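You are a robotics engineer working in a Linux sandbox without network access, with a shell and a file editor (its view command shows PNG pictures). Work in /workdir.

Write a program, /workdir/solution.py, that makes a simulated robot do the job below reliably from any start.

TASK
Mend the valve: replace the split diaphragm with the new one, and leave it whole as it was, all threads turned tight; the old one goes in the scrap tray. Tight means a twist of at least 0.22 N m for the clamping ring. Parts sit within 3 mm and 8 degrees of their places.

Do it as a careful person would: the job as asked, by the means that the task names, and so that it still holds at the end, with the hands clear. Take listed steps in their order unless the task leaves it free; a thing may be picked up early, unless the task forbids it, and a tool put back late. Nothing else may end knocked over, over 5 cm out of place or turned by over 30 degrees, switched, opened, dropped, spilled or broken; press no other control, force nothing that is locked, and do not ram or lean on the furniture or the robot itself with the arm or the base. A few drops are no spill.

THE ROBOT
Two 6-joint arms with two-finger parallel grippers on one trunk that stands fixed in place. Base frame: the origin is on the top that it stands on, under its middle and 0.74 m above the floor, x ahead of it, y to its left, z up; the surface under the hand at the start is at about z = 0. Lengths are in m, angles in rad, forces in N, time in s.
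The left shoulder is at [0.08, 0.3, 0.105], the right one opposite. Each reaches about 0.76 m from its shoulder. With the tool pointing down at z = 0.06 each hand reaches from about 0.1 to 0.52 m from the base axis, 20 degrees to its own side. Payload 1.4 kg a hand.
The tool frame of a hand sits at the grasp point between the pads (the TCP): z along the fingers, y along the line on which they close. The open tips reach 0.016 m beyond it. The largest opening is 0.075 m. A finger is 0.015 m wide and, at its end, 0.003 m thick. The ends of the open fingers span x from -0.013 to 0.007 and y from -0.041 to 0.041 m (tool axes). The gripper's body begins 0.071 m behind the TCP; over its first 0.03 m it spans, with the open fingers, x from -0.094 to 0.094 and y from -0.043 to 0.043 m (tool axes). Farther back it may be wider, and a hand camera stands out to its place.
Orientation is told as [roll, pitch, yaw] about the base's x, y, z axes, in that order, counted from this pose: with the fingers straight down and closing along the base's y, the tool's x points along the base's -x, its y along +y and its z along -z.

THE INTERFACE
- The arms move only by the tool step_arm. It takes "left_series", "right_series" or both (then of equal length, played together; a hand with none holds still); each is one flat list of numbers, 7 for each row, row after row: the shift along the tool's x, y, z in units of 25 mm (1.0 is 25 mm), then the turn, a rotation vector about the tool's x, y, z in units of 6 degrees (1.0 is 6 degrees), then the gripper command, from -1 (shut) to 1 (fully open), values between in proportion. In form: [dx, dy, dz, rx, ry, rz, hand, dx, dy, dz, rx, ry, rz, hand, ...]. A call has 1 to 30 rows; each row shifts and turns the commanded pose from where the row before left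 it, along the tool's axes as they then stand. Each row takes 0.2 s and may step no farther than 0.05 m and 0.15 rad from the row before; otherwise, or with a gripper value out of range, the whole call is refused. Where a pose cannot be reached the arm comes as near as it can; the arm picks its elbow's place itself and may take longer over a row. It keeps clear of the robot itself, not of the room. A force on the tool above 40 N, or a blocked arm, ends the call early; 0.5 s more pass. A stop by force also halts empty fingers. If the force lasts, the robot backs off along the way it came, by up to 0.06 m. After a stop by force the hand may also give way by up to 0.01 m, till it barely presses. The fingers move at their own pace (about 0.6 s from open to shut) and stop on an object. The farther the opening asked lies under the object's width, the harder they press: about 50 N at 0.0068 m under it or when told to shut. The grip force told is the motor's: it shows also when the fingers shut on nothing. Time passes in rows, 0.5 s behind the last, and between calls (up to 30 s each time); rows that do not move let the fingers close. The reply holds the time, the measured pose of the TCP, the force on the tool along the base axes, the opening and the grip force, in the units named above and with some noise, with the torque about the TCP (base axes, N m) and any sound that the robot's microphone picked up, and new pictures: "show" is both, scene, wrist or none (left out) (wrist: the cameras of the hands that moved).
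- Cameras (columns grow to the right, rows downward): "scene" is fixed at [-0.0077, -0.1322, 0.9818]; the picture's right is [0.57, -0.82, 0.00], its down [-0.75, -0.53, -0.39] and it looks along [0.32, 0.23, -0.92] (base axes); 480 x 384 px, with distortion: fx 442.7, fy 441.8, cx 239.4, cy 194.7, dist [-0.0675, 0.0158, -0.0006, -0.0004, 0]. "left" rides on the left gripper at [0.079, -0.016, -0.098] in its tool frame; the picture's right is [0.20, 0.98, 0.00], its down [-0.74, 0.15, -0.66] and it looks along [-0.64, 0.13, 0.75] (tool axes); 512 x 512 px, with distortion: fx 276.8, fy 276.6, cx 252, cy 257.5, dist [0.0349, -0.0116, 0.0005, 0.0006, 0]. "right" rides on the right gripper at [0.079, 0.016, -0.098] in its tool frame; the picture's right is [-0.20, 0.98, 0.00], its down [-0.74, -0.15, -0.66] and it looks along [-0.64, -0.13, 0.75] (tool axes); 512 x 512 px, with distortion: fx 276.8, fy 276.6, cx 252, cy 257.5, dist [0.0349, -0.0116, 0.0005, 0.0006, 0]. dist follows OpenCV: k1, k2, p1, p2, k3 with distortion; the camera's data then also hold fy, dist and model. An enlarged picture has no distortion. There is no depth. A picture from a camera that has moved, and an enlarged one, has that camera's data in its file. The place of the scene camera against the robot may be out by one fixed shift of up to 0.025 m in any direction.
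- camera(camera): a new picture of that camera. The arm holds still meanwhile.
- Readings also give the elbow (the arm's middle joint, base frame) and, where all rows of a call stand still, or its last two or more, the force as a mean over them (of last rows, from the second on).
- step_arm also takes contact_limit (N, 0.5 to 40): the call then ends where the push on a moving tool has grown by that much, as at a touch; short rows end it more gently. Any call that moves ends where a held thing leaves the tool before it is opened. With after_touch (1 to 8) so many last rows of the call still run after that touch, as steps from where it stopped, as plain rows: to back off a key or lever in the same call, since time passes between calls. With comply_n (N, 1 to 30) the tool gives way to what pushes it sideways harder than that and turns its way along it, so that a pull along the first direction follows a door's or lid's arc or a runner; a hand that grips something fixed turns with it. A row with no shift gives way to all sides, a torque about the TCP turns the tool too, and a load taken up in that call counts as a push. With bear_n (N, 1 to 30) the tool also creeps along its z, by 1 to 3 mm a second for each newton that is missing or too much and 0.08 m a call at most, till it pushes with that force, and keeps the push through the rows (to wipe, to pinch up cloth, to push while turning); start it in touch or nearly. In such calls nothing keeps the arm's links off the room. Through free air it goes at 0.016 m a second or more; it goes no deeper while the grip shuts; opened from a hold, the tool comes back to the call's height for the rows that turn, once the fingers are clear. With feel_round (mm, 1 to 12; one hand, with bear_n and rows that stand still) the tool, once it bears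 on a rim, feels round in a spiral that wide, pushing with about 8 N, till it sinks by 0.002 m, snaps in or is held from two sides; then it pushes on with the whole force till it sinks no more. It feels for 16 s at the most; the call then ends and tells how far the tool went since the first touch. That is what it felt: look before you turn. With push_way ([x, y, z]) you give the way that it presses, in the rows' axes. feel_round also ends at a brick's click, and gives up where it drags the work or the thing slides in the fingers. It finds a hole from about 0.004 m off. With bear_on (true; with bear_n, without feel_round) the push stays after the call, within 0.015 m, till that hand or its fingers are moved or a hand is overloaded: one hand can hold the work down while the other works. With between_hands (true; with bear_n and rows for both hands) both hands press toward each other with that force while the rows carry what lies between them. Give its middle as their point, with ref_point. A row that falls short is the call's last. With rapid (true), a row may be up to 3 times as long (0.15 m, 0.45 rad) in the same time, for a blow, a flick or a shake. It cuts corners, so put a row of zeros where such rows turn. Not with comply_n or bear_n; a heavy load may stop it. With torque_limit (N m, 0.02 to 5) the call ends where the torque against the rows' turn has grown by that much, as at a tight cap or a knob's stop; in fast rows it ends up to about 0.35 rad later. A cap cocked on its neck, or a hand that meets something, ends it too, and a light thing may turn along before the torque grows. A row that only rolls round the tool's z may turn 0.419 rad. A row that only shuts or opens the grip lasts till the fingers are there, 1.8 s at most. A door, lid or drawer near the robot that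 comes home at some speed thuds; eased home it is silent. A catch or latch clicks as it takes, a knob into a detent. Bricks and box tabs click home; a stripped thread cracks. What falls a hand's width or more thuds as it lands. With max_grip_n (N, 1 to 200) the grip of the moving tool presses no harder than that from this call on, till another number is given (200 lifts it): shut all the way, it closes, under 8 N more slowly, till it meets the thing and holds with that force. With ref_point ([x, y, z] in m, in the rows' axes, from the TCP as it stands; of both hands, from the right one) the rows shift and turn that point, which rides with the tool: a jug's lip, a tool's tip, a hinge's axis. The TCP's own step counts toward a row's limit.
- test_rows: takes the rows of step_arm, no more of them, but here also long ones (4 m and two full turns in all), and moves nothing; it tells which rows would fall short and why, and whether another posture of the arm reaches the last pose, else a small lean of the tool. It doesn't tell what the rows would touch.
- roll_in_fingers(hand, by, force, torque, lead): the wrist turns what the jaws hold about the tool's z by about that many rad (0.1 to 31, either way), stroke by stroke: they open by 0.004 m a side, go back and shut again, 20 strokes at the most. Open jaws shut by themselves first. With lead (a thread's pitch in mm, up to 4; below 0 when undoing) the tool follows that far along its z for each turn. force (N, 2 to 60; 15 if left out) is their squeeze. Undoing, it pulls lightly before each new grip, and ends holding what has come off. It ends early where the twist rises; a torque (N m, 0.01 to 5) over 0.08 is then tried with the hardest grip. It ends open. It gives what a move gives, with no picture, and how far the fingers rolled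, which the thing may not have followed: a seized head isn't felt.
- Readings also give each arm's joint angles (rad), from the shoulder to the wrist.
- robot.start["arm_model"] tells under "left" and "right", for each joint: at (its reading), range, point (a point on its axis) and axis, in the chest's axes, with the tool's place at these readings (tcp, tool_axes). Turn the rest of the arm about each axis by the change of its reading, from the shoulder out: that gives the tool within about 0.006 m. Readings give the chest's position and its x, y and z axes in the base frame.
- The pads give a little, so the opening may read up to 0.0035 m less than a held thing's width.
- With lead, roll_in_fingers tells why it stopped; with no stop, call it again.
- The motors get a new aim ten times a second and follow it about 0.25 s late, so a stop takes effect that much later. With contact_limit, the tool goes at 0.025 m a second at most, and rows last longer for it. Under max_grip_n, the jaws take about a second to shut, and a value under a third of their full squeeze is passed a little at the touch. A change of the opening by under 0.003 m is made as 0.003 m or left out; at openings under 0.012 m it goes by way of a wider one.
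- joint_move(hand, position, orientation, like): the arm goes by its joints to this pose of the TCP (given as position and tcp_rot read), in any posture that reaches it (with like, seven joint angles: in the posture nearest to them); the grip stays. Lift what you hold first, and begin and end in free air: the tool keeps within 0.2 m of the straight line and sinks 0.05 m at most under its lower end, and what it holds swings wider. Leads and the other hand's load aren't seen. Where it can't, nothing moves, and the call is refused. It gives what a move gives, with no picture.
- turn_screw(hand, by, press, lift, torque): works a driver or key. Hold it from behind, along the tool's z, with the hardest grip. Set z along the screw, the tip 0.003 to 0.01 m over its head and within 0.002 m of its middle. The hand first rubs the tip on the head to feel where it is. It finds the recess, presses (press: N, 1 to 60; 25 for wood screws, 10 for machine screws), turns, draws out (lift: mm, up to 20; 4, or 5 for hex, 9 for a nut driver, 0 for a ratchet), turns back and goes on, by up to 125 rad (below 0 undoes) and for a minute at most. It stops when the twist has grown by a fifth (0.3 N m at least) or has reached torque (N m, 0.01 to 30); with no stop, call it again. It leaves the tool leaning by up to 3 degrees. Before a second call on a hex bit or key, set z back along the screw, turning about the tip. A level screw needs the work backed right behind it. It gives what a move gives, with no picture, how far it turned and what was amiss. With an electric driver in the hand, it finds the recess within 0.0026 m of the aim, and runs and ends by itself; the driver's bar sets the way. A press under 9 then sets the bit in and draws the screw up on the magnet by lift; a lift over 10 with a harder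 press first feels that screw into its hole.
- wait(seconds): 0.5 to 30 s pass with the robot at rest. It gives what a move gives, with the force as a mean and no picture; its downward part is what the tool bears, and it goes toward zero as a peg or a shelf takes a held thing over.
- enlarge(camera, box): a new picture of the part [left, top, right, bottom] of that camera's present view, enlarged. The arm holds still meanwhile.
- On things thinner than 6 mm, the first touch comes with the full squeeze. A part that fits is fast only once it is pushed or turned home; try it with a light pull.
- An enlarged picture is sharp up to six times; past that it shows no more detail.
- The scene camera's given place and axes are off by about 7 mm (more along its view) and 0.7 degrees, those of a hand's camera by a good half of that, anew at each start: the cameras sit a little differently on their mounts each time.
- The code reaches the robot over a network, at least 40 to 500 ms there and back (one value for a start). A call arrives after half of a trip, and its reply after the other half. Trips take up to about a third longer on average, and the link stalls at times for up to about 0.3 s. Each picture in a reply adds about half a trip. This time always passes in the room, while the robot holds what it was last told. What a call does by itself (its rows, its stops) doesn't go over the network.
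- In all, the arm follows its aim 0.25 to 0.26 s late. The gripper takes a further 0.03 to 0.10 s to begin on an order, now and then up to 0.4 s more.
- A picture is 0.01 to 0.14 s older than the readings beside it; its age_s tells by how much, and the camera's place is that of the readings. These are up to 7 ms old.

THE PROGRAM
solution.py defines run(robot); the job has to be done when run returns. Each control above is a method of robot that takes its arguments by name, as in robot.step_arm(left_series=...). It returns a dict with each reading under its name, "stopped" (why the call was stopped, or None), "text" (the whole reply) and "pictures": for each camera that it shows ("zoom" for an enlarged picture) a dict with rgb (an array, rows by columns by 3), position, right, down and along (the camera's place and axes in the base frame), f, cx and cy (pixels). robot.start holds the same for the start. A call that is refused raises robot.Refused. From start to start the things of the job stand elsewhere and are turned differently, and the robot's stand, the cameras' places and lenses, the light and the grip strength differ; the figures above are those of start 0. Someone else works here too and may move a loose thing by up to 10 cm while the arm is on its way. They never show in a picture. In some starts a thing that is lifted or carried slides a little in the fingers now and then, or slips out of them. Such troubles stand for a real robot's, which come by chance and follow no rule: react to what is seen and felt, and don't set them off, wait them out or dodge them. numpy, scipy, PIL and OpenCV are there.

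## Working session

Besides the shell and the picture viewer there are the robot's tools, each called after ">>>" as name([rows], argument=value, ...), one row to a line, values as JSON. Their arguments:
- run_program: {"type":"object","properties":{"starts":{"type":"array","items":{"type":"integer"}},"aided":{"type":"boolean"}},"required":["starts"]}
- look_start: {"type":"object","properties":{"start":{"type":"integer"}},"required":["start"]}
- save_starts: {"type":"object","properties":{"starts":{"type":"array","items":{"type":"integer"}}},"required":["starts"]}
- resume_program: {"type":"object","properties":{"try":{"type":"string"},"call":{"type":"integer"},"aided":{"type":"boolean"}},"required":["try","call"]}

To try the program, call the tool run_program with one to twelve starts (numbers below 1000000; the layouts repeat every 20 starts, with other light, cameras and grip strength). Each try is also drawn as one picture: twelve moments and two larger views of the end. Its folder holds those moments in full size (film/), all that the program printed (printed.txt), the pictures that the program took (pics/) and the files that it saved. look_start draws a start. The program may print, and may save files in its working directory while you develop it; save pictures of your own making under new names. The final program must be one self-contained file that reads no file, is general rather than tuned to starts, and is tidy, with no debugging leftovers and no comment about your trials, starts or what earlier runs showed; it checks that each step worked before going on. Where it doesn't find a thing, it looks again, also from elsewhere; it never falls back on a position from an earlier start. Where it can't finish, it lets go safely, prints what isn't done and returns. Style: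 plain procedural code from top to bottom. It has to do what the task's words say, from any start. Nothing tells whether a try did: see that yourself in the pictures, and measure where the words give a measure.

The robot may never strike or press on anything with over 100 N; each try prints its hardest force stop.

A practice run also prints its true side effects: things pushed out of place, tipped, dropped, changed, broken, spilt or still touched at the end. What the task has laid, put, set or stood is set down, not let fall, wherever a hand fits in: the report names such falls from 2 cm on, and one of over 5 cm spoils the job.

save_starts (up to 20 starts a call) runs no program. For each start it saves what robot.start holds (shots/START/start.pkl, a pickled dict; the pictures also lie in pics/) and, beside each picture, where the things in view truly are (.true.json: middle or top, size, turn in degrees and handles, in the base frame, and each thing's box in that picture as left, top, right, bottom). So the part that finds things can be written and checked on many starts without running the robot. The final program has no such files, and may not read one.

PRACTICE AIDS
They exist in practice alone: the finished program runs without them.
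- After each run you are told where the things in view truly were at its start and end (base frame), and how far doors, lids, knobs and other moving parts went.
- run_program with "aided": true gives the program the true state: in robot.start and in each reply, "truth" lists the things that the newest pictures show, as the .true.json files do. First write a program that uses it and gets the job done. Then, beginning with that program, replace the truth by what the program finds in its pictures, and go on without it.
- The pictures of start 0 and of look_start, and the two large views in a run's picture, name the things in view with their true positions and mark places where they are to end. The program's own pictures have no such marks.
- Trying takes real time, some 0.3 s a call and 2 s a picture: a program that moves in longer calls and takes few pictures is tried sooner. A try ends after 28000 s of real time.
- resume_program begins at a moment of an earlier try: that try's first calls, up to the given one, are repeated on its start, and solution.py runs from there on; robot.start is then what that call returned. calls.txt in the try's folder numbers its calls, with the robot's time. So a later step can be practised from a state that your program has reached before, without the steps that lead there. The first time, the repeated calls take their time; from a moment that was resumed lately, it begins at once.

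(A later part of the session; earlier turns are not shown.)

```bash
cd /workdir && cat src/f_job.py
```

```text
# ---------------------------------------------------------------- carrying

PLUMB = np.cos(0.2)           # a part whose axis is steeper than this stands, upright or upside down
PLAY = 0.018                  # how much wider than a part the fingers open


def stack_top(job, but=None):
    return max([BODY_TOP] + [part.seat + part.height for part in job.stack if part is not but])


def obstacles(job, but=None):
    """Upright posts that stand for the things on the top: x, y, radius and height of each."""
    posts = [[*job.valve[:2, 3], 0.026, stack_top(job)]]
    posts += [[*apply(job.valve, [x, 0, 0])[:2], 0.02, 0.041] for x in (-0.052, -0.038, 0.038, 0.052)]
    for part in loose_parts(job):
        points, middle = apply(part.pose, part.model.hull), middle_of(part, part.pose)[:2]
        posts += [[*middle, norm(points[:, :2] - middle, axis=1).max(), points[:, 2].max()]] * (part is not but)
    for T, size, _, rim in platforms(job):
        posts += [[x, y, 0.003, rim] for x, y, _ in CELLS[np.abs(depth_inside(T, size, CELLS) - 0.003) < CELL / 4]]
    return np.array(posts)


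def clearance(T, opening, posts, floor):
    """How far the hand at T keeps from the posts and, but for its fingertips, from the floor."""
    points = apply(T, hand_points(opening))
    beside = norm(points[:, None, :2] - posts[:, :2], axis=2) - posts[:, 2]
    return min(np.maximum(beside, points[:, 2:] - posts[:, 3] + 0.004).min(), points[16:, 2].min() - floor + 0.002)


def clear_height(job, start, end):
    """How high the tool's tip has to be on the way between two points."""
    arm, posts = job.arm, obstacles(job)
    way = np.array([from_polar(arm, *place) for place in np.linspace(polar(arm, start), polar(arm, end), 20)])
    near = norm(way[:, None, :2] - posts[:, :2], axis=2).min(0) < 0.13
    cramped = min(polar(arm, start)[0], polar(arm, end)[0]) < 0.18
    return max(0.085 if cramped else SCRAP_TOP, *posts[near, 3], 0) + (0.025 if job.held is None else 0.015)


def raised(job, T, height):
    """The pose T, raised until the pads or what they hold, and the rest of the hand, are at that height."""
    load = [] if job.held is None else [apply(job.held.held, job.held.model.hull)]
    points = np.vstack([PAD, hand_points(0.05)[16:], *load])
    return shift(z=max(0, height - apply(T, points)[:, 2].min())) @ T


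def travel(job, T):
    """Go up as far as needed and across to T, or to the place over it where the way is clear."""
    arm = job.arm
    now = tool_pose(arm)
    height = clear_height(job, apply(now, arm.tip), apply(T, arm.tip))
    if raised(job, now, height)[2, 3] > now[2, 3] + 0.004:
        move(arm, reachable(arm, raised(job, now, height)), speed=0.08)
    if not (over_valve(job, T) and over_valve(job, now)):
        arm.bias = job.bias
    move(arm, reachable(arm, raised(job, T, height)), speed=0.2)


def grip_pose(job, part, T, offset, lean):
    """The tool's pose for a part at T. A fallen part is taken from its top end, and a standing coil across its lug."""
    if abs(T[2, 2]) < PLUMB:
        yaw = np.arctan2(-T[1, 2], -T[0, 2])
    else:
        yaw = yaw_of(T) + part.side if part is job.coil else bearing_of(job.arm, T)
    grip = hand_pose(apply(T, (part.grip if T[2, 2] > -0.8 else part.height - part.grip) * UP), yaw + offset, lean)
    spare = apply(grip, hand_points(0)[:8])[:, 2].min() - bottom_of(part, T)
    return shift(z=max(0, 0.001 - spare)) @ grip


def grip_options(job, part, T):
    """Turns and leans of the hand, the better ones first. The hand leans as nearly as it can with a fallen part."""
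    small, leans = np.array([0, -1, 1, -2, 2, -3, 3]) * 0.1, np.arange(0.9, -0.95, -0.1)
    offsets = [*small, *(small + np.pi)] if part is job.coil else [*small, *(small[1:] * 5)]
    if T[2, 2] > PLUMB:
        return [(offset, lean) for offset in offsets for lean in LEANS]
    if T[2, 2] < -PLUMB:
        return [(offset, lean) for lean in sorted(leans, key=lambda lean: -abs(lean + 0.01)) for offset in offsets]
    return [option for offset in (0, 0.3, -0.3) for lean in sorted(leans[:14], key=lambda lean: abs(lean - tilt_of(T)))
            for option in [(offset, lean), (offset + np.pi, 0.2 - lean)]]


def choose_grip(job, part, T):
    """A turn and a lean of the hand with which it gets at the part at T, and if may be in the valve too, or None."""
    arm, seat, posts, options = job.arm, seat_of(job, part), obstacles(job, part), []
    over_seat = shift(z=stack_top(job, part) + 0.015 - part.seat) @ seat
    for offset, lean in grip_options(job, part, T):
        grip = grip_pose(job, part, T, offset, lean)
        room = 1 if in_valve(job, part) else clearance(grip, part.width + PLAY, posts, bottom_of(part, T))
        if room > -0.004 and within_reach(arm, grip, shift(z=0.04) @ grip):
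            later = [grip_pose(job, part, place, offset * (part is job.coil), lean + slack)
                     for place in (seat, over_seat) for slack in (-0.04, 0.04)]
            fits = T[2, 2] < PLUMB or within_reach(arm, *later)
            if fits and room > 0.006:
                return offset, lean
            options.append((min(room, 0.006) + 0.003 * fits, -len(options), offset, lean))
    return max(options)[2:] if options else None


def nudge_poses(job, part):
    """The tool's poses before and after a push that takes a loose part toward open ground within easy reach."""
    def worth(way, far):
        point = middle + far * way
        room = (norm(posts[:, :2] - point[:2], axis=1) - posts[:, 2])[posts[:, 3] > floor + 0.004].min()
        return min(room, 0.06) - 0.5 * max(0.04, abs(polar(arm, point)[0] - 0.3))

    arm, posts, floor = job.arm, obstacles(job, part), bottom_of(part, part.pose)
    points, middle = apply(part.pose, part.model.hull), np.r_[middle_of(part, part.pose)[:2], floor + 0.014]
    ways = [way for way in spokes(24) if min(worth(way, 0.015) + 0.003, worth(way, 0.03)) > worth(way, 0)]
    for least, way in product((0.003, -0.004), sorted(ways, key=lambda way: -worth(way, 0.03))):
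        behind = middle - (((middle - points) @ way).max() + 0.012) * way
        for roll, lean in product((0, 0.8, -0.8, 1.6, -1.6), (0.1, 0.4, -0.2)):
            poses = [hand_pose(behind + far * way, polar(arm, middle)[1] + roll, lean) for far in (0, 0.02, 0.04)]
            if min(clearance(T, 0, posts, floor) for T in poses) > least and within_reach(arm, *poses):
                return poses[0], poses[-1]
    raise Mishap("the hand cannot get at it")


def nudge(job, part):
    """Push a part out of a place in which the hand cannot grip it."""
    arm, (start, end) = job.arm, nudge_poses(job, part)
    set_fingers(arm, 0, 10)
    travel(job, start)
    if descend(arm, start, step=0.012) < 0.004:
        move(arm, end, speed=0.02, free=False)
        part.pose = shift(*0.7 * (end - start)[:3, 3]) @ part.pose
    travel(job, tool_pose(arm))


def between_pads(held):
    """A part's pose in the tool frame, once the pads have squared and centred it."""
    pinch = apply(held, apply(inv(held), PAD)[2] * UP)
    return shift(y=-pinch[1]) @ turn_about(pinch, np.cross([0, held[1, 2], 0], held[:3, 2])) @ held


def take(job, part):
    """Grip a part, in the valve or wherever it rests, and lift it clear."""
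    arm = job.arm
    found = find(job, part)
    fitted, option = in_valve(job, part), choose_grip(job, part, found)
    if option is None:
        if not fitted:
            nudge(job, part)
        raise Mishap("the hand could not get at it")
    grip = grip_pose(job, part, found, *option)
    over = shift(z=top_of(part, found) + 0.018 - apply(grip, PAD)[2])
    arm.opening = part.width + PLAY + (0.01 if part is job.coil and found[2, 2] < PLUMB else 0.0)
    travel(job, over @ grip)
    if fitted:
        measure_valve(job)
    move(arm, over @ grip, speed=0.06)
    T = measure_part(job, part)
    if T[:3, 2] @ found[:3, 2] < 0.9:
        raise Mishap("it rests in another way than it seemed")
    grip = grip_pose(job, part, T, *option)
    settle(arm, over @ grip, 0.001)
    if descend(arm, grip, step=0.012) > 0.004:
        raise Mishap("the fingers met something on the way down")
    settle(arm, grip, 0.0008)
    set_fingers(arm, 0)
    if not -0.004 < arm.width - part.width < (0.003 if T[2, 2] > PLUMB else 0.012):
        raise Mishap("the fingers did not close on it")
    part.held = between_pads(inv(tool_pose(arm)) @ T)
    job.held, arm.tip = part, part.held[:3, 3]
    job.stack = [other for other in job.stack if other is not part]
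    lift(job, max(0.025, stack_top(job) + 0.015 - T[2, 3] if fitted else 0))
    measure_held(job)


def lift(job, height):
    """Draw the held part straight up, and pull harder if it clings."""
    arm = job.arm
    up = shift(z=height) @ tool_pose(arm)
    for more in (0, 0.01, 0.02):
        move(arm, reachable(arm, shift(z=more) @ up), speed=0.04, free=False)
        if tool_pose(arm)[2, 3] > up[2, 3] - 0.012:
            return
    let_go(job)
    raise Mishap("it does not come free")


def note_released(job, height):
    """Note that the held part has come to rest, at that height or in the valve."""
    part = job.held
    T = pose_of(job, part)
    part.pose = resting(part, come_to_rest(part, T), np.r_[middle_of(part, T)[:2], height])
    job.held, job.arm.tip = None, PAD
    if over_valve(job, T):
        job.stack.append(part)
        part.pose[2, 3] = np.clip(height, part.seat, part.seat + 0.009)


def let_go(job):
    """Open the fingers round the held part and draw them up."""
    arm, part = job.arm, job.held
    relax(arm)
    note_released(job, bottom_of(part, pose_of(job, part)))
    set_fingers(arm, arm.width + 0.016)
    move(arm, reachable(arm, raised(job, tool_pose(arm), top_of(part, part.pose) + 0.02)), speed=0.06)


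def free_spots(job):
    """Places in the tray that are clear of everything else, the roomier ones first."""
    depth = depth_inside(job.tray, TRAY_SIZE, CELLS)
    taken = cv2.morphologyEx(np.uint8((job.warmth < -0.9) & (depth > 0.015)), cv2.MORPH_OPEN, np.ones((3, 3)))
    room = cv2.distanceTransform(1 - taken, cv2.DIST_L2, 5) * CELL + 0.025
    for part in loose_parts(job):
        room = np.minimum(room, norm(CELLS[..., :2] - middle_of(part, part.pose)[:2], axis=2))
    distance = norm(CELLS[..., :2] - job.arm.points[0, :2], axis=2)
    away = norm(CELLS - job.valve[:3, 3], axis=2)
    worth = np.minimum(room, 0.085) + np.minimum(depth, 0.045) + 0.5 * np.minimum(away, 0.15) - 0.03 * away
    usable, spots = (depth > 0.03) & (room > 0.055) & (distance > 0.19) & (distance < 0.39), []
    while usable.any():
        spots.append(CELLS[usable][worth[usable].argmax()])
        usable &= norm(CELLS - spots[-1], axis=2) > 0.03
    return [spot + TRAY_FLOOR * UP for spot in spots]


def parking_pose(job):
    """The tool's pose that sets the held part down in the tray: upright if the hand can lean that far, or else lying.

    Where there is room, the part is placed so that it is easy to take next time.
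    """
    def free(T):
        room = clearance(T, part.width + PLAY, posts, TRAY_FLOOR)
        return room > 0.006 and within_reach(job.arm, T, shift(z=0.04) @ T)

    part, posts, spots, awkward = job.held, obstacles(job), free_spots(job), []
    axis = DOWN @ part.held[:3, 2]
    tilt = np.arctan2(-axis[0], axis[2])
    leans = [np.sign(tilt) * (rest + askew) - tilt
             for rest in part.tilts for askew in np.arange(0, 0.3 if rest else 0.5, 0.08)]
    for lean in [lean for lean in leans if abs(lean) < 1]:
        pose = hand_pose(np.zeros(3), 0, lean) @ part.held
        handy = -yaw_of(grip_pose(job, part, pose, 0, 0)) if part is job.coil or not upright(pose) else 0
        rolls = sorted([wrap(handy), *np.arange(-2, 2.1, 0.4)], key=lambda roll: abs(wrap(roll - handy)))
        for roll, spot in product(rolls, spots):
            T = resting(part, spin(polar(job.arm, spot)[1] + roll) @ pose, spot)
            if free(T @ inv(part.held)):
                if upright(T) or free(grip_pose(job, part, T, 0, 0.81)):
                    return T @ inv(part.held)
                awkward.append(T @ inv(part.held))
    if not awkward:
        raise Mishap("there is no room in the tray")
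    return awkward[0]


def park(job):
    """Set the held part down in the tray."""
    arm, part, T = job.arm, job.held, parking_pose(job)
    for _ in range(3):
        travel(job, reachable(arm, raised(job, T, 0.07)))
        map_top(job, look(job))
        measure_held(job)
        planned, T = T, parking_pose(job)
        if norm(T[:3, 3] - planned[:3, 3]) < 0.03:
            break
    set_down(job, T)
    measure_part(job, part)


def set_down(job, T):
    """Bring the tool to T, feel for the floor and let the held part go."""
    travel(job, T)
    move(job.arm, shift(z=0.018) @ T, speed=0.08)
    if descend(job.arm, T, beyond=0.016, step=0.005) > 0.011:
        raise Mishap("something is in the way")
    let_go(job)


def discard(job):
    """Set the held part down in the scrap tray, as far in as the arm reaches."""
    arm, part = job.arm, job.held
    travel(job, hover(arm, job.scrap[:3, 3] + 0.1 * UP))
    map_top(job, look(job))
    scrap = find_rectangle(job.redness, SCRAP_SIZE)
    if scrap is None:
        survey(job)
        raise Mishap("the scrap tray was not where it had been")
    job.scrap = scrap
    measure_held(job)
    points = CELLS[depth_inside(job.scrap, SCRAP_SIZE, CELLS) > 0.036]
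    distance, bearing, _ = min((polar(arm, point) for point in points), key=lambda place: abs(place[0] - 0.4))
    spot = from_polar(arm, distance, bearing, TRAY_FLOOR)
    for lean, roll in [*product((0.1, 0.2, 0.3, 0.4, 0.5), [0]), *product((0.5, 0.6, 0.7, 0.8), [1.5])]:
        T = resting(part, hand_pose(spot, bearing, lean, roll) @ part.held, spot) @ inv(part.held)
        if within_reach(arm, T, shift(z=0.04) @ T):
            return set_down(job, T)
    raise Trouble("the scrap tray is out of reach")


def seating_pose(job):
    """The tool's pose that has the held part on its seat: the coil turned as it was, any other part as is handy."""
    part = job.held
    seat = seat_of(job, part)
    tool = seat @ inv(part.held)
    return tool if part is job.coil else turn_about(seat[:3, 3], (bearing_of(job.arm, seat) - yaw_of(tool)) * UP) @ tool


def snap_on(arm):
    """Push the held cap down, harder and harder, until it is heard to snap."""
    for force in (12, 16, 20, 25):
        if "snap" not in arm.heard:
            bear(arm, force)
    return "snap" in arm.heard


def put_on(job):
    """Lower the held part onto its seat in the valve. The ring stays proud on its thread, and the cap on its catch."""
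    arm, part = job.arm, job.held
    entry = shift(z=stack_top(job) - part.seat + 0.005)
    proud = 0.007 if part is job.ring else 0.003 if part is job.cap else 0.0
    for x, y in [(0, 0), (0, 0), (1, 0), (-1, 0), (0, 1), (0, -1)]:
        travel(job, seating_pose(job))
        measure_held(job)
        measure_valve(job)
        T, arm.heard = shift(0.001 * x, 0.001 * y) @ seating_pose(job), ""
        move(arm, entry @ T, speed=0.04)
        settle(arm, entry @ T, 0.0005)
        if descend(arm, T, beyond=0.007) < proud + 0.003 and (part is not job.cap or snap_on(arm)):
            let_go(job)
            return check_seated(job, part, 0.007 if part is job.ring else 0.0)
        relax(arm)
    raise Mishap("it does not go onto its seat")


def check_seated(job, part, proud=0.0):
    """Make sure that a part sits centred, level and low enough in the valve, and the coil turned as it was."""
    measure_valve(job)
    off = inv(seat_of(job, part)) @ measure_part(job, part)
    turned = part is job.coil and abs(yaw_of(off)) > 0.09
    if norm(off[:2, 3]) > 0.0025 or off[2, 3] > proud + 0.003 or tilt_of(off) > 0.1 or turned:
        raise Mishap("it does not sit in its place")


def take_off(job, part):
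    """Take a part off the valve and set it down in the tray."""
    if job.held is not part:
        take(job, part)
    park(job)


def scrap_old(job):
    """Take the split diaphragm to the scrap tray, until it is seen in there."""
    for _ in range(4):
        if job.held is None and not in_valve(job, job.old):
            if depth_inside(job.scrap, SCRAP_SIZE, middle_of(job.old, find(job, job.old))) > 0.005:
                return
        if job.held is None:
            take(job, job.old)
        discard(job)
    raise Mishap("it does not stay in the scrap tray")


def install(job, part):
    """Put a part on the valve. One that has fallen, or is held the wrong way round, is first stood in the tray."""
    for _ in range(8):
        if job.held is not part:
            take(job, part)
        T = seating_pose(job)
        if T[2, 2] < -0.87 and within_reach(job.arm, T, shift(z=stack_top(job) - part.seat + 0.005) @ T, margin=0.02):
            return put_on(job)
        park(job)
    raise Mishap("it could not be stood up")


# ---------------------------------------------------------------- the ring's thread

STROKE = 2.8
TIGHT = 0.22


def round_ring(job, roll):
    """The upright tool pose whose own axis is the ring's."""
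    point = apply(job.valve, (job.ring.seat + 0.02) * UP)
    return frame(turn([0, 0, bearing_of(job.arm, job.valve) + roll]) @ DOWN, point)


def approach_ring(job):
    arm = job.arm
    arm.opening = job.ring.width + 0.014
    travel(job, hover(arm, apply(job.valve, 0.13 * UP)))
    measure_valve(job)
    move(arm, hover(arm, apply(job.valve, 0.085 * UP)), speed=0.06)
    measure_valve(job)
    if descend(arm, round_ring(job, 0), step=0.012) > 0.004:
        raise Mishap("the fingers met something on the way down")


def grip_ring(job, roll, force):
    arm = job.arm
    move(arm, round_ring(job, roll))
    settle(arm, round_ring(job, roll), 0.0008)
    set_fingers(arm, 0, force)
    if abs(arm.width - job.ring.width) > 0.003:
        raise Mishap("the fingers did not close on the ring")


def release_ring(job):
    relax(job.arm)
    set_fingers(job.arm, job.ring.width + 0.014)


def leave_ring(job):
    arm = job.arm
    move(arm, round_ring(job, 0))
    move(arm, hover(arm, apply(job.valve, 0.085 * UP)), speed=0.06)


def twist_of(arm, readings=4):
    """The twist with which the hand turns what it holds clockwise, as a mean of several readings."""
    replies = [arm.reply] + [arm.robot.wait(seconds=0.5) for _ in range(readings - 1)]
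    return np.mean([reply[arm.hand + "_wrist_torque"][2] for reply in replies])


def unscrew_ring(job):
    """Turn the ring back, until a light pull lifts it."""
    arm = job.arm
    approach_ring(job)
    for _ in range(14):
        grip_ring(job, -STROKE / 2, 200)
        move(arm, shift(z=0.002) @ tool_pose(arm) @ spin(-STROKE), free=False)
        turned = tool_pose(arm)
        move(arm, shift(z=0.0075) @ turned, speed=0.03, free=False)
        free = tool_pose(arm)[2, 3] - turned[2, 3] > 0.003
        if free:
            descend(arm, turned, beyond=0.008, step=0.005)
        release_ring(job)
        if free:
            return leave_ring(job)
    raise Mishap("the ring does not come off its thread")


def run_ring_down(job, friction):
    """Turn the ring on in a light grip, which slips when the ring comes to its seat."""
    arm = job.arm
    for _ in range(14):
        grip_ring(job, STROKE / 2, 15)
        start = shift(z=-0.004) @ tool_pose(arm)
        for angle in np.linspace(0, STROKE, 6)[1:]:
            move(arm, start @ spin(angle), free=False)
            if twist_of(arm, 1) > friction + 0.07 and twist_of(arm) > friction + 0.09:
                return release_ring(job)
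        release_ring(job)
    raise Mishap("the ring does not take to its thread")


def tighten_ring(job):
    """Run the ring down, and turn it tight in a hard grip. Where it then stands askew or too high, undo it again."""
    arm = job.arm
    if not in_valve(job, job.ring):
        install(job, job.ring)
    approach_ring(job)
    move(arm, round_ring(job, -0.5))
    friction = twist_of(arm)
    run_ring_down(job, friction)
    grip_ring(job, STROKE / 2, 200)
    for twist in np.arange(0.3, 0.9, 0.03):
        bear(arm, twist=twist)
        reached = twist_of(arm) - friction
        if reached > 1.5 * TIGHT:
            break
    release_ring(job)
    leave_ring(job)
    if reached < 1.2 * TIGHT:
        raise Mishap("the ring does not get tight")
    try:
        check_seated(job, job.ring)
    except Mishap:
        unscrew_ring(job)
        take(job, job.ring)
        raise
    print(f"The ring was turned tight with {reached:.2f} N m.")


# ---------------------------------------------------------------- the job

def make_room(job):
    """Draw the right hand back, out of the left one's way."""
    other = new_arm(job.arm.robot, "right")
    move(other, hand_pose([0.25, -0.46, 0.125], -0.7, 0.1), speed=0.2)


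def note_coil(job):
    """Note which way the coil is turned, to put it back so, and from which side the hand gets at it."""
    T = find(job, job.coil)
    job.coil.yaw = yaw_of(inv(job.valve) @ T)
    if abs(wrap(yaw_of(T) + job.coil.side - bearing_of(job.arm, T))) > 2.2:
        job.coil.side = -job.coil.side


def check_all(job):
    """Look the mended valve over, and draw the hand back."""
    arm = job.arm
    travel(job, hover(arm, apply(job.valve, LOOK_HEIGHT * UP)))
    for part in (job.coil, job.cap):
        check_seated(job, part)
    travel(job, hover(arm, from_polar(arm, 0.3, 0.2, LOOK_HEIGHT)))


def recover(job):
    """After a mishap: note a part that has slipped out, let go of what is not lifted, and get clear."""
    arm = job.arm
    relax(arm)
    if job.held is not None and not holds(arm):
        note_released(job, on_floor(job, pose_of(job, job.held)[:3, 3])[2])
    if job.held is None and arm.opening == 0:
        set_fingers(arm, arm.width + 0.016)
    if job.valve is not None:
        travel(job, tool_pose(arm))


def attempt(job, title, step, *arguments):
    """Do a step, and do it again after a mishap."""
    for count in range(10):
        try:
            if count:
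                recover(job)
            return step(job, *arguments)
        except (Mishap, job.arm.robot.Refused) as mishap:
            print(f"Trying to {title}: {mishap}")
    raise Trouble("it went wrong too often")


def give_up(job):
    """Set down what the hand holds, in the tray or else right where it is, and get clear."""
    arm = job.arm
    for _ in range(3):
        try:
            recover(job)
            if job.held is None:
                return
            park(job)
        except (Mishap, Trouble, arm.robot.Refused) as mishap:
            print("Trying to let go:", mishap)
    if job.held is not None:
        with suppress(Mishap, arm.robot.Refused):
            descend(arm, shift(z=-bottom_of(job.held, pose_of(job, job.held))) @ tool_pose(arm), beyond=0.01)
            let_go(job)


def list_steps(job):
    return [("draw the right hand back", make_room),
            ("calibrate the hand's camera", calibrate_camera),
            ("find the valve", find_valve),
            ("note how the coil is turned", note_coil),
            ("find the trays", survey),
            ("find the new diaphragm", find, job.new),
            ("take the cap off", take_off, job.cap),
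            ("take the coil off", take_off, job.coil),
            ("unscrew the ring", unscrew_ring),
            ("take the ring off", take_off, job.ring),
            ("take the core tube off", take_off, job.tube),
            ("put the split diaphragm in the scrap tray", scrap_old),
            ("put the new diaphragm in", install, job.new),
            ("put the core tube on", install, job.tube),
            ("put the ring on", install, job.ring),
            ("turn the ring tight", tighten_ring),
            ("put the coil on", install, job.coil),
            ("put the cap on", install, job.cap),
            ("look the valve over", check_all)]


def run(robot):
    job = new_job(robot)
    steps = list_steps(job)
    for done, step in enumerate(steps):
        try:
            attempt(job, *step)
        except Trouble as trouble:
            give_up(job)
            print(f"Stopped, because {trouble}. Not done: " + "; ".join(title for title, *_ in steps[done:]) + ".")
            return
    print("The valve is mended.")
```

```bash
cd /workdir && cat src/e_look.py
```

```text
# ---------------------------------------------------------------- looking

LEANS = (0.1, 0.2, 0.0, 0.3, 0.4, -0.1)
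LOOK_HEIGHT = 0.15
SEEN = 0.55                               # the share of its outline that a part has to show
FIRM = [0.003] * 3 + [0.01] * 3           # how far off a known pose may be, along and about its axes
LOOSE = [0.005] * 3 + [0.08] * 3          # and a guessed one
SURVEY = [(0.17, 0.7), (0.17, 0.05), (0.2, -0.6), (0.36, -1.0), (0.3, 0.4), (0.3, -0.3), (0.22, -1.15),
          (0.38, -0.7), (0.38, -1.25), (0.24, 1.1)]   # distance and bearing of places to look from


def new_job(robot):
    arm, picture = new_arm(robot, "left"), robot.start["pictures"]["left"]
    job = SimpleNamespace(
        arm=arm, lens=picture, white=white_of(picture["rgb"]), mount=inv(tool_pose(arm)) @ camera_pose(picture),
        bias=np.zeros(6), valve=None, tray=None, scrap=None, held=None,
        warmth=np.zeros(CELLS.shape[:2]), redness=np.zeros(CELLS.shape[:2]),
        cap=new_part("cap", cap_model(), 0.097, 0.0251, 0.010, (0, 1.47, np.pi)),
        coil=new_part("coil", coil_model(), 0.059, 0.0374, 0.019),
        ring=new_part("ring", ring_model(), 0.039, 0.0490, 0.012),
        tube=new_part("core tube", tube_model(), 0.048, 0.0148, 0.037, (0, 1.82)),
        old=new_part("split diaphragm", diaphragm_model(ANY), 0.042, 0.0099, 0.019, (0, 2.0)),
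        new=new_part("new diaphragm", diaphragm_model(BLUE), 0.042, 0.0099, 0.019, (0, 2.0)))
    job.stack = [job.old, job.tube, job.ring, job.coil, job.cap]
    job.parts = job.stack + [job.new]
    return job


def in_valve(job, part):
    return any(part is other for other in job.stack)


def seat_of(job, part):
    return job.valve @ shift(z=part.seat) @ spin(part.yaw)


def over_valve(job, T):
    return norm(T[:2, 3] - job.valve[:2, 3]) < 0.02


def upright(T):
    return tilt_of(T) < 0.6


def middle_of(part, T):
    return apply(T, part.height / 2 * UP)


def bottom_of(part, T):
    return apply(T, part.model.hull)[:, 2].min()


def top_of(part, T):
    return apply(T, part.model.hull)[:, 2].max()


def resting(part, T, point):
    """The pose T, shifted so that the part's middle is over the point and its lowest spot as high as the point."""
    return shift(*(point - np.r_[middle_of(part, T)[:2], bottom_of(part, T)])) @ T


def loose_parts(job):
    return [part for part in job.parts if part.pose is not None and part is not job.held and not in_valve(job, part)]


def pose_of(job, part):
    """Where the part is believed to be, or None."""
    if part is job.held:
        return tool_pose(job.arm) @ part.held
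    if in_valve(job, part) and job.valve is not None:
        return seat_of(job, part) @ shift(z=0.0 if part.pose is None else part.pose[2, 3] - part.seat)
    return part.pose


def screens(job, but):
    """The solids that may block the camera's sight."""
    solids = placed_solids(finger_model(job.arm.width).solids, tool_pose(job.arm), 0.001)
    if job.valve is not None and but is not BODY:
        solids += placed_solids(BODY.solids, job.valve)
    for part in job.parts:
        T = pose_of(job, part)
        if T is not None and part.model is not but:
            solids += placed_solids(part.model.solids, T, 0.003 if part is job.held else 0.0)
    return solids


def look(job, model=None, T=None, margin=0.008):
    """A view through the hand's camera: the whole of it, or enlarged round a model at T."""
    arm = job.arm
    if T is None:
        reply = arm.robot.camera(camera=arm.hand)
    else:
        whole = new_view(job.lens, tool_pose(arm) @ job.mount, job.white)
        size = len(whole.image)
        uv = np.clip(project(whole, apply(T, model.edges[:, :3])), 0, size)
        half = np.clip(np.ptp(uv, axis=0).max() / 2 + margin * pixels_per_metre(whole, T), 50, size / 2)
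        middle = np.clip((uv.min(0) + uv.max(0)) / 2, half, size - half)
        reply = arm.robot.enlarge(camera=arm.hand, box=[int(x) for x in (*(middle - half), *(middle + half))])
    picture = reply["pictures"][arm.hand if T is None else "zoom"]
    return new_view(picture, tool_pose(arm) @ job.mount, job.white, screens(job, model))


def hover(arm, point):
    """A pose within reach that has the pads at the point, or as near to it as may be."""
    distance, bearing, height = polar(arm, point)
    for back in np.arange(0, 0.4, 0.02) * np.sign(distance - 0.25):
        for lean in LEANS:
            T = hand_pose(from_polar(arm, distance - back, bearing, height), bearing, lean)
            if within_reach(arm, T):
                return T
    raise Mishap("there is no place to look from")


def reachable(arm, T):
    """The pose T, leaned about the tool's tip as little as it takes to be within reach."""
    tip = apply(T, arm.tip)
    across = turn(polar(arm, tip)[1] * UP)[:, 1]
    for lean in (0, 0.05, -0.05, 0.1, -0.1, 0.2, -0.2, 0.3, -0.3):
        leaned = turn_about(tip, -lean * across) @ T
        if within_reach(arm, leaned, margin=0.01):
            return leaned
    raise Mishap("a pose is out of reach")


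def calibrate_camera(job):
    """Find where the camera sits on the hand, by the outline of the fingers."""
    arm, fingers, spread = job.arm, finger_model(job.arm.width), [0.004] * 3 + [0.002] * 3
    for distance, bearing in SURVEY[:5]:
        move(arm, hover(arm, from_polar(arm, distance, bearing, LOOK_HEIGHT)))
        tool = tool_pose(arm)
        view = look(job, fingers, tool)
        view.screens = []
        guesses = [shift(z=z) @ tool for z in np.arange(-3, 4) * 0.003]
        T, share, _ = locate(view, new_model([fingers.edges], []), guesses, 0.009, spread)
        if share > 0.85:
            job.mount = inv(T) @ view.pose
            return
    raise Trouble("the hand's camera does not show the fingers clearly")


def search_valve(job):
    """Look for the valve all round its place, from higher up, in case it has been moved."""
    travel(job, hover(job.arm, apply(job.valve, (LOOK_HEIGHT + 0.03) * UP)))
    guesses = [job.valve @ spin(yaw) for yaw in np.arange(-11, 12) * 0.07]
    T, share, _ = locate(look(job, BODY), BODY, guesses, 0.11, LOOSE, 0.0035)
    if share > 0.75:
        job.valve = shift(*T[:2, 3]) @ spin(yaw_of(T))


def measure_valve(job):
    """Measure where the hand stands against the valve, and take the arm's bias from that."""
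    def closely(T):
        return locate(view, BODY, [T @ shift(z=z) for z in (0, -0.004, 0.004)], 0.006, FIRM, 0.001)

    arm, view = job.arm, look(job, BODY, job.valve, 0.014)
    best = closely(job.valve)
    if best.share < 0.9:
        guesses = [job.valve @ shift(z=z) @ spin(yaw) for z in (-0.01, 0, 0.01) for yaw in np.arange(-3, 4) * 0.04]
        best = max(best, closely(locate(view, BODY, guesses, 0.025, LOOSE, 0.003).pose), key=lambda found: found.score)
    camera = inv(best.pose) @ view.pose
    q = inverse(arm, job.valve @ camera @ inv(job.mount), arm.q + arm.bias)
    if best.share < 0.65 or q is None:
        search_valve(job)
        raise Mishap("the valve is not seen where it was")
    arm.bias = q - arm.q
    return arm.q.copy(), camera


def calibrate_arm(job, sightings):
    """Find the joints' bias, the camera's tilt and the valve's pose that explain the sightings best."""
    arm = job.arm

    def unpack(x):
        return x[:6], shift(*x[6:8]) @ spin(x[8]), turn_about(PAD, [*x[9:], 0]) @ job.mount

    def misfit(x):
        bias, valve, mount = unpack(x)
        errors = [difference(forward(arm, q + bias)[0], valve @ camera @ inv(mount)) / ([0.0005] * 3 + [0.003] * 3)
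                  for q, camera in sightings]
        return np.r_[np.concatenate(errors), bias / ([0.015] * 3 + [0.05] * 3), x[9:] / 0.005]

    start = np.r_[job.bias, job.valve[:2, 3], yaw_of(job.valve), 0, 0]
    job.bias, job.valve, mount = unpack(least_squares(misfit, start, x_scale=0.01, loss="soft_l1", f_scale=2).x)
    arm.bias = job.bias
    return mount


def find_valve(job):
    """Find the valve, and calibrate the arm by looking at it from several sides."""
    arm = job.arm
    scene = arm.robot.camera(camera="scene")["pictures"]["scene"]
    T = spot_valve(new_view(scene, camera_pose(scene), white_of(scene["rgb"])), [0.005, 0.005, 0.015, 0.01, 0.01, 0.05])
    places = [from_polar(arm, *place, LOOK_HEIGHT) for place in SURVEY]
    for _ in SURVEY:
        move(arm, hover(arm, places.pop(0) if T is None else apply(T, LOOK_HEIGHT * UP)))
        view, expected = look(job), T is not None
        T = spot_valve(view, [0.01, 0.01, 0.02, 0.08, 0.08, 0.05])
        if expected and T is not None:
            break
    else:
        raise Trouble("the valve was not found")
    band = apply(inv(T), CELLS[np.abs(depth_inside(T, PLATE_SIZE + 0.06, CELLS)) < 0.015]) * [1, 1, 0]
    job.white = white_of(job.white * sample(view.image, project(view, apply(T, band))[None]))
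    job.valve = shift(*T[:2, 3]) @ spin(yaw_of(T))
    sightings = [(arm.q.copy(), inv(T) @ view.pose)]
    calibrate_arm(job, sightings)
    sightings = []
    for nearer, aside, roll, height in [(0, 0, 0, 0.15), (0, 0, 1, 0.14), (0, 0, -1, 0.14), (0.06, 0.06, 0, 0.17),
                                        (0.06, -0.06, 0, 0.17), (-0.03, 0, 0, 0.135)]:
        distance, bearing, _ = polar(arm, job.valve[:3, 3])
        T = hover(arm, from_polar(arm, distance - nearer, bearing + aside / distance, height))
        move(arm, reachable(arm, T @ turn_about(PAD, -roll * UP)))
        try:
            sightings.append(measure_valve(job))
            mount = calibrate_arm(job, sightings)
        except Mishap as mishap:
            print("calibrating:", mishap)
    if len(sightings) < 3:
        raise Trouble("the valve could not be measured")
    job.mount = mount


def map_top(job, view):
    """Note where the view shows the beige tray and the red scrap tray."""
    seen, brightness, warmth, redness = top_view(view, TRAY_FLOOR)
    job.warmth[seen] = np.where((brightness > 0.4) & (warmth < 0.14), np.clip((warmth - 0.03) / 0.02, -1, 1), -1)[seen]
    above, _, _, red_above = top_view(view, SCRAP_TOP)
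    job.redness[seen & above] = np.where(np.minimum(redness, red_above) > 0.11, 1, -1)[seen & above]


def survey(job):
    """Look over the top until the tray and the scrap tray are found."""
    arm = job.arm
    for count, place in enumerate(SURVEY):
        travel(job, hover(arm, from_polar(arm, *place, LOOK_HEIGHT)))
        view = look(job)
        map_top(job, view)
        if count >= 3:
            job.tray, job.scrap = find_rectangle(job.warmth, TRAY_SIZE), find_rectangle(job.redness, SCRAP_SIZE)
            if job.tray is not None and job.scrap is not None:
                return
    raise Trouble("the tray or the scrap tray was not found")


def platforms(job):
    """Pose, size, floor height and rim height of the valve's base plate and of the trays."""
    known = [(job.valve, PLATE_SIZE, PLATE_TOP, PLATE_TOP), (job.tray, TRAY_SIZE, TRAY_FLOOR, TRAY_TOP),
             (job.scrap, SCRAP_SIZE, TRAY_FLOOR, SCRAP_TOP)]
    return [platform for platform in known if platform[0] is not None]


def rest_poses(part, point, steepest=np.pi):
    """The poses in which a part may have come to rest on the point, free or leaning on something."""
    leaning = [tilt for tilt in np.arange(0.3, 3, 0.3) if np.abs(np.subtract(part.tilts, tilt)).min() > 0.17]
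    return [resting(part, spin(yaw) @ frame(turn([tilt, 0, 0])), point)
            for tilt in [*part.tilts, *leaning] if tilt <= steepest
            for yaw in np.linspace(0, 2 * np.pi, 1 + int(22 * np.sin(tilt)), endpoint=False)]


def on_floor(job, point):
    """The point's place on the top, or on the base plate or in the tray that is there."""
    floors = [floor for T, size, floor, _ in platforms(job) if depth_inside(T, size, point) > 0]
    return np.r_[point[:2], max(floors, default=0.0)]


def come_to_rest(part, T, within=np.pi):
    """The pose T, tipped about the part's middle to the nearest tilt at which it rests free, if it is that near."""
    change = min((tilt - tilt_of(T) for tilt in part.tilts), key=abs)
    hinge = np.cross(UP, T[:3, 2]) / max(1e-6, np.sin(tilt_of(T)))
    return turn_about(middle_of(part, T), hinge * change * (abs(change) < within)) @ T


def recognise(view, part, believed, others, radius):
    """Fit a part in one of the believed poses, unless it fits clearly better in one of the others."""
    firm, loose = locate(view, part.model, believed, radius, FIRM), locate(view, part.model, others, radius, LOOSE)
    return loose if loose.score > 1.2 * firm.score + 4 else firm


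def oriented(job, part, view, T):
    """The pose T of a fitted outline, turned as the part is. Only the coil looks different from each side."""
    if part is not job.coil:
        return T
    T, upward = turn_coil(view, part.model, T)
    believed = np.sign(T[:3, 2] @ pose_of(job, part)[:3, 2])
    if in_valve(job, part) or upward + 2 * believed > 0:
        return T
    return T @ turn_about(part.height / 2 * UP, [0, np.pi, 0])


def measure_part(job, part, least=SEEN):
    """Measure a part that rests about where it is believed to be."""
    guess = come_to_rest(part, pose_of(job, part), 0.15)
    if in_valve(job, part):
        believed = [shift(z=z) @ seat_of(job, part) for z in (0, 0.003, 0.006, 0.009)]
        others, radius = rest_poses(part, believed[1][:3, 3], 0.7), 0.006
    else:
        believed, others, radius = [guess], rest_poses(part, on_floor(job, middle_of(part, guess))), 0.012
    view = look(job, part.model, guess, radius + 0.01)
    T, share, _ = recognise(view, part, believed, others, radius)
    if share < least:
        raise Mishap("it is not seen where it was")
    part.pose = oriented(job, part, view, T)
    return part.pose


def hunt(job, part):
    """Look for a part from several places round where it was last, or round the tray, and then everywhere.

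    Returns whether it was found.
    """
    def unclaimed(T):
        return all(norm(middle_of(part, T) - middle_of(other, other.pose)) > 0.015 for other in others)

    arm, last = job.arm, (job.tray if pose_of(job, part) is None else pose_of(job, part))[:3, 3]
    distance, bearing, _ = polar(arm, last)
    others = [other for other in loose_parts(job) if other is not part]
    nearby = [(max(0.1, distance - nearer), bearing + aside / distance)
              for nearer, aside in [(0.03, 0), (0.09, 0.08), (0.09, -0.08), (-0.05, 0.08), (-0.05, -0.08), (0.13, 0)]]
    job.stack = [other for other in job.stack if other is not part]
    for place in nearby + SURVEY:
        part.pose = None
        travel(job, hover(arm, from_polar(arm, *place, LOOK_HEIGHT)))
        view = look(job, part.model)
        fits = [locate(view, part.model, rest_poses(part, on_floor(job, spot)), 0.015, LOOSE, 0.002)
                for spot in standouts(view, last)]
        for part.pose, share, _ in sorted(fits, key=lambda found: -found.score)[:4]:
            with suppress(Mishap):
                if share > 0.6 and unclaimed(part.pose) and unclaimed(measure_part(job, part, 0.7)):
                    return True
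    part.pose = None
    return False


def find(job, part):
    """Go over a part and measure it. Hunt for one that is not where it was: it may also have dropped onto its seat."""
    arm = job.arm
    arm.opening = FULL_OPEN
    for _ in range(4):
        fitted = in_valve(job, part)
        if pose_of(job, part) is not None:
            height = part.height / 2 + (0.03 if fitted else 0.06)
            travel(job, hover(arm, middle_of(part, pose_of(job, part)) + height * UP))
            if fitted:
                measure_valve(job)
            try:
                return measure_part(job, part)
            except Mishap as mishap:
                print(f"Looking for the {part.name}: {mishap}")
        if not hunt(job, part) or (over_valve(job, part.pose) and not fitted):
            job.stack.append(part)
    raise Trouble(f"the {part.name} was not found")


def measure_held(job):
    """Measure how the held part lies in the fingers, in which it may have slid or swung."""
    arm, part = job.arm, job.held
    guess, tool = pose_of(job, part), tool_pose(arm)
    slid = [shift(z=z) @ guess for z in np.arange(-4, 2) * 0.003]
    swung = [turn_about(apply(tool, PAD), swing * tool[:3, 1]) @ T for T in slid for swing in np.arange(-4, 5) * 0.12]
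    view = look(job, part.model, guess, 0.018)
    T, share, _ = recognise(view, part, slid, swung, 0.006)
    if share < SEEN or not holds(arm):
        raise Mishap("it is not seen in the fingers")
    part.held = inv(tool) @ oriented(job, part, view, T)
    arm.tip = part.held[:3, 3]
```

```bash
cd /workdir && cat lg.sh build.sh tail.py; ls runs | tail -30; W=260 ./lg.sh 040_start114 186 204
```

```text
#!/bin/bash
# lg.sh RUN FROM [TO] [grep -v pattern]
d=/workdir/runs/$1; [ -d $d ] || d=$(ls -d /workdir/runs/$1* | tail -1)
awk -v a=$2 -v b=${3:-$2} '/^== /{s=$2} s>=a&&s<=b' $d/log.txt | grep -v "^ *~\|\^\^\|${4:-zzzz}" | sed 's/  */ /g; s/\[ /[/g; s/<transfer//; s/ t=[0-9]*//' | cut -c1-${W:-150}
#!/bin/bash
# build.sh final | build.sh FIRST LAST [RESUME_RUN]
cd /workdir
if [ "$1" = final ]; then cat src/*.py > solution.py; else
R=None; if [ -n "$3" ]; then R="'/workdir/runs/$3/c$1.pkl'"; grep "^== $1 " runs/$3/log.txt; fi
(cat src/*.py tail.py; echo "FIRST,LAST,RESUME,KEEP=$1,$2,$R,${KEEP:-1}") > solution.py; fi
python -m py_compile solution.py

# ======== development tail
import sys,pickle,os,traceback,time
sys.path.insert(0,'/workdir')
np.set_printoptions(precision=4,suppress=True,linewidth=200,legacy='1.25')
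exec(open('/workdir/draw.py').read())
DEV=SimpleNamespace(n=0,k=0,log=None,depth=0,job=None,stage='',truth={})
def say(*a):
    print(*a,file=DEV.log,flush=True)
_print=print
def print(*a,**k):
    if 'file' not in k: _print('  PRINT',DEV.n,*a,file=DEV.log,flush=True)
    _print(*a,**k)
class Proxy:
    def __init__(s,robot): s._r=robot;s.start=robot.start;s.Refused=robot.Refused
    def __getattr__(s,name):
        f=getattr(s._r,name)
        def g(**kw):
            DEV.n+=1;r=f(**kw)
            odd={k:v for k,v in r.items() if not k.startswith(('left_','right_','chest','left joints','right joints')) and k not in('text','clock','pictures','truth','taken') and v is not None and 'times;' not in k}
            if odd: say(f'    [{DEV.n} {name}]',str(odd)[:300])
            for t in r.get('truth') or []: DEV.truth[t['name']]=t
            return r
        return g
def mm(x): return np.round(np.asarray(x)*1000,1)
def caller(k=2):
    f=sys._getframe(k);n=[]
    while f and len(n)<2 and f.f_code.co_name!='run':
        if not f.f_code.co_name.startswith(('<','w_')): n.append(f.f_code.co_name)
        f=f.f_back
    return '<'.join(n)
def state(arm):
    r=arm.reply;h=arm.hand
    return f"n={DEV.n} t={r['clock']:.0f} tip={mm(apply(tool_pose(arm),arm.tip))} F={r.get(h+'_mean force',r[h+'_wrist_force'])} Tz={r[h+'_wrist_torque'][2]} w={mm(arm.width)} pull={np.round((arm.aim-arm.q)*1000).astype(int)}"
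def wrap_fit(f):
    def w_fit(view,model,start,*a,**k):
        DEV.depth+=1
        try: res=f(view,model,start,*a,**k);T,share=res[:2]
        finally: DEV.depth-=1
        if DEV.depth==0:
            DEV.k+=1;g=start if not isinstance(start,list) else start[0];c=caller()
            say(f'  fit {DEV.k} n={DEV.n} {c} share={share:.2f} at={mm(T[:3,3])} tilt={tilt_of(T):.3f} off={mm(difference(g,T))}')
            cv2.imwrite(f"f{DEV.k:03d}.jpg",draw(view,getattr(model,"model",model),T,f'{DEV.k} {DEV.stage.replace("the ","")[-14:]} {c.split("<")[0][:13]} {share:.2f}'))
            if KEEP: pickle.dump(dict(png=cv2.imencode('.png',view.lens['rgb'])[1],lens={a:b for a,b in view.lens.items() if a!='rgb'},white=DEV.job.white,pose=view.pose,screens=view.screens,T=T,guess=g,stage=DEV.stage,by=c,share=share,truth=dict(DEV.truth),valve=DEV.job.valve,mount=DEV.job.mount),open(f'f{DEV.k:03d}.pkl','wb'))
        return res
    return w_fit
fit=wrap_fit(fit);locate=wrap_fit(locate);recognise=wrap_fit(recognise)
_move=move
def move(arm,T,*a,**k):
    _move(arm,T,*a,**k)
    say(f'    move {caller()} err={mm(apply(tool_pose(arm),arm.tip)-apply(T,arm.tip))}',state(arm))
def wrap_state(f):
    def w_state(arm,*a,**k):
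        r=f(arm,*a,**k);say(f'   {f.__name__} {caller()}',[x for x in a if np.isscalar(x)],'' if r is None else mm(r),state(arm));return r
    return w_state
for _n in ('set_fingers','bear','relax','descend'): globals()[_n]=wrap_state(globals()[_n])
_twist=twist_of
def twist_of(arm,*a):
    t=_twist(arm,*a);say(f'   twist {t:.3f} roll={arm.q[5]:.3f}',state(arm));return t
def keep(job,part,T,name):
    view=look(job,part.model,T,0.02);DEV.k+=1
    cv2.imwrite(f'f{DEV.k:03d}.jpg',draw(view,None,None,f'{DEV.k} {name}'))
    pickle.dump(dict(png=cv2.imencode('.png',view.lens['rgb'])[1],lens={a:b for a,b in view.lens.items() if a!='rgb'},white=DEV.job.white,pose=view.pose,screens=view.screens,T=T,guess=T,stage=name,by='keep',share=0,truth=dict(DEV.truth),valve=DEV.job.valve,mount=DEV.job.mount),open(f'f{DEV.k:03d}.pkl','wb'))
def refresh(job,rb):
    fresh=new_job(rb)
    for k,v in vars(fresh.arm).items(): vars(job.arm).setdefault(k,v)
    for k,v in vars(fresh).items(): vars(job).setdefault(k,v)
    for n in 'cap coil ring tube old new'.split():
        p=getattr(job,n);vars(p).update({k:v for k,v in vars(getattr(fresh,n)).items() if k not in('pose','held','yaw') and not (k=='side' and hasattr(p,k))})
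        if np.isscalar(p.pose): p.pose=None
def checkpoint(job,name):
    rb=job.arm.robot;job.arm.robot=None;pickle.dump((DEV.n,DEV.k,job),open(name,'wb'));job.arm.robot=rb
def run(robot):
    DEV.log=open('log.txt','w');rb=Proxy(robot)
    if RESUME: DEV.n,DEV.k,job=pickle.load(open(RESUME,'rb'));job.arm.robot=rb;refresh(job,SimpleNamespace(start=pickle.load(open('/workdir/shots/0/start.pkl','rb'))))
    else: job=new_job(rb)
    DEV.job=job;t0=time.time()
    for i,(name,step,*args) in enumerate(list_steps(job)):
        if i<FIRST or i>LAST: continue
        DEV.stage=name;checkpoint(job,f'c{i}.pkl');say(f'== {i} {name} call {DEV.n} real {time.time()-t0:.0f}')
        try: attempt(job,name,step,*args)
        except Exception as e:
            say(traceback.format_exc());print('FAILED',i,name,repr(e));break
    checkpoint(job,'end.pkl');say('end call',DEV.n);print('calls',DEV.n,'real',round(time.time()-t0))
036_start23
036_start6
036_start8
036_start9
037_start100
037_start101
037_start102
037_start103
037_start104
037_start105
037_start106
037_start107
037_start108
037_start109
037_start110
037_start111
038_start102
039_start102
040_start112
040_start113
040_start114
040_start115
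040_start116
040_start117
040_start118
040_start119
040_start120
040_start121
040_start122
040_start123
```

```bash
cd /workdir && cat src/c_models.py; W=260 ./lg.sh 040_start116 186 204
```

```text
# ---------------------------------------------------------------- the shapes of the things

ABOVE, BELOW, BESIDE, BEVEL = (0, 1), (0, -1), (1, 0), (1, 1)     # the ways that a turned piece's faces look
LUG = (-0.008, 0.018, 0.0085), (0.008, 0.026, 0.028)              # the coil's lug, from corner to corner


def finger_model(width):
    edges, solids = [], []
    for side in (1, -1):
        tip, knee, root = (np.array([x, side * (width / 2 + y), z]) for x, y, z in
                           [(0.006, 0.00298, 0.013), (0.00624, 0.00774, -0.01409), (0.00639, 0.02322, -0.051)])
        for a, b in [(tip, knee), (knee, root)]:
            edges.append(segment(a + 0.06 * (b - a), a + 0.88 * (b - a), [0, -side, 0], DARK))
        edges.append(segment(tip - [0, side * 0.0023, 0], tip - [0, side * 0.0017, 0], -UP, DARK))
        common = [[1, 0, 0, -0.0065], [0, -side, 0, width / 2], [-1, 0, 0.75, -0.014], [0, 0, 1, -0.0135]]
        solids += [np.array(common + [[0, side, 0.176, -width / 2 - 0.0053], [0, 0, -1, -0.016]]),
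                   np.array(common + [[0, side, 0.42, -width / 2 - 0.002], [0, 0, -1, -0.1], [0, 0, 1, 0.013]])]
    return new_model(edges, solids)


def body_model():
    """The valve's body on its base plate, with the ports along x. A label hides a long side's lower edge."""
    plate = [segment([0.085, -0.051, z], [0.085, 0.051, z], [-1, 0, 0], SLATE, [facing, 0, 0])[::3]
             for z, facing in [(0.005, 1), (PLATE_TOP, -1)]]
    plate += [segment([a, 0.0551, z], [b, 0.0551, z], [0, -1, 0], SLATE, [0, facing, 0])[::3] for a, b, z, facing in
              [(-0.081, -0.058, 0.005, 1), (0.058, 0.081, 0.005, 1), (-0.081, 0.081, PLATE_TOP, -1)]]
    screws = [placed_edges(circle(0.00126, 0.0409, DARK, ABOVE), shift(0.03855, y)) for y in (0.01704, -0.01704)]
    edges = np.vstack(plate + screws + [flanks(0.01032, [0.052, 0, 0.0258], [0.063, 0, 0.0258], BRASS)])
    port = placed_solids([drum([(0.0103, 0), (0.0103, 0.068)])], frame(turn([0, np.pi / 2, 0]), (0, 0, 0.0258)))
    clamp = block([0.034, -0.022, 0], [0.043, 0.022, 0.039])
    solids = [drum([(0.021, 0.01), (0.021, 0.039)]), *port, clamp, *placed_solids([*port, clamp], spin(np.pi))]
    for angle in np.arange(12) * np.pi / 6:
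        solids += placed_solids([block([0.0172, -0.005, 0.038], [0.02, 0.005, 0.0475])], spin(angle))
    return new_model([edges, placed_edges(edges, spin(np.pi))], solids)


def cap_model():
    return turned_model([([(0.012, 0), (0.01275, 0.0007), (0.01275, 0.0127), (0.0114, 0.014)], RED)],
                        [circle(0.0063, 0, DARK, BELOW)])


def coil_model():
    """The coil has steel washers at both ends, its lug toward +y and its label toward -y."""
    winding = [(0.0184, 0.0018), (0.019, 0.0024), (0.019, 0.0342), (0.0184, 0.0348)]
    creases = [circle(0.017, 0.0017, DARK, BELOW, BESIDE, inward=ABOVE), circle(0.00845, 0.0009, DARK, BELOW),
               circle(0.017, 0.0349, DARK, ABOVE, BESIDE, inward=BELOW), circle(0.00845, 0.0357, DARK, ABOVE)]
    model = turned_model([([(0.017, 0), (0.017, 0.0366)], ANY), (winding, DARK)], creases)
    model.solids = [drum(winding), block(*LUG)]
    model.hull = np.vstack([model.hull, box_points(*LUG, 2)])
    return model


def ring_model():
    creases = [circle(0.022, 0, ANY, BELOW), circle(0.0089, 0.02, ANY, ABOVE), circle(0.0237, 0.02, ANY, ABOVE, BESIDE)]
    return turned_model([([(0.0245, 0.0002), (0.0245, 0.0192), (0.0237, 0.02)], BRASS)], creases)


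def tube_model():
    flange, stem = [(0.01945, 0.0004), (0.01945, 0.0035)], [(0.008, 0.002), (0.008, 0.0472), (0.0068, 0.0484)]
    tip = [(0.005, 0.047), (0.005, 0.0568), (0.0038, 0.058)]
    creases = [circle(0.008, 0, ANY, BELOW), circle(*flange[0], ANY, BELOW, BESIDE),
               circle(*flange[1], ANY, ABOVE, BESIDE), circle(*stem[1], ANY, BESIDE, BEVEL),
               circle(*tip[1], ANY, BESIDE, BEVEL), circle(*tip[2], ANY, ABOVE, BEVEL)]
    return turned_model([(flange, ANY), (stem, ANY), (tip, ANY)], creases)


def diaphragm_model(colour):
    disc, washer = [(0.0165, 0.0003), (0.0165, 0.003), (0.0158, 0.0038)], [(0.009, 0.003), (0.009, 0.0049)]
    stem = [(0.0056, 0.003), (0.0056, 0.0265), (0.0041, 0.028)]
    creases = [circle(*washer[1], ANY, ABOVE, BESIDE), circle(*stem[1], ANY, BESIDE, BEVEL),
               circle(*stem[2], ANY, ABOVE, BEVEL)]
    return turned_model([(disc, colour), (washer, ANY), (stem, ANY)], creases)


def new_part(name, model, seat, width, grip, tilts=(0, np.pi / 2, np.pi)):
    """The seat is the height of its bottom in the valve, and the pads grip it that far above its bottom.

    The tilts are those at which it can rest: upright, lying and perhaps upside down.
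    """
    return SimpleNamespace(name=name, model=model, seat=seat, width=width, grip=grip, tilts=tilts,
                           height=model.hull[:, 2].max(), pose=None, held=None, yaw=0.0, side=np.pi / 2)


PLATE_TOP, BODY_TOP, TRAY_FLOOR, TRAY_TOP, SCRAP_TOP = 0.0145, 0.048, 0.004, 0.012, 0.028
PLATE_SIZE, TRAY_SIZE, SCRAP_SIZE = np.array([[0.17, 0.11], [0.24, 0.21], [0.13, 0.11]])
BODY = body_model()


def turn_coil(view, model, T):
    """The coil's pose, turned about its axis until its bright label and its dark lug match the view.

    Also returns how clearly the label's bold line is the upper one: below zero, the coil is upside down.
    """
    def lightness(points):
        points = apply(T, points)
        uv, solids = project(view, points), view.screens + placed_solids(model.solids[:1], T)
        seen = in_picture(view, uv) & ~hidden(points, view.pose[:3, 3], solids)
        return seen * np.clip((sample(view.image, uv).mean(2) - 0.42) / 0.15, -1, 1)

    ways, eye = spokes(180), apply(inv(T), view.pose[:3, 3])
    wall = lightness(0.019 * ways[:, None] + np.linspace(0.0108, 0.0258, 30)[:, None] * UP)
    wall[ways @ eye < 0.019 + 0.12 * norm(eye[:2])] = 0
    lug = lightness([apply(spin(np.arctan2(-x, y)), box_points(*LUG, 6)) for x, y, _ in ways])
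    label = ways @ ways.T < -np.cos(1.05)
    scores = label @ wall.mean(1) - 20 * np.maximum(lug, 0).mean(1)
    x, y, _ = np.exp(4 * (scores - scores.max())) @ ways
    return T @ spin(np.arctan2(-x, y)), label[scores.argmax()] @ (wall[:, :15] - wall[:, 15:]).mean(1)
```

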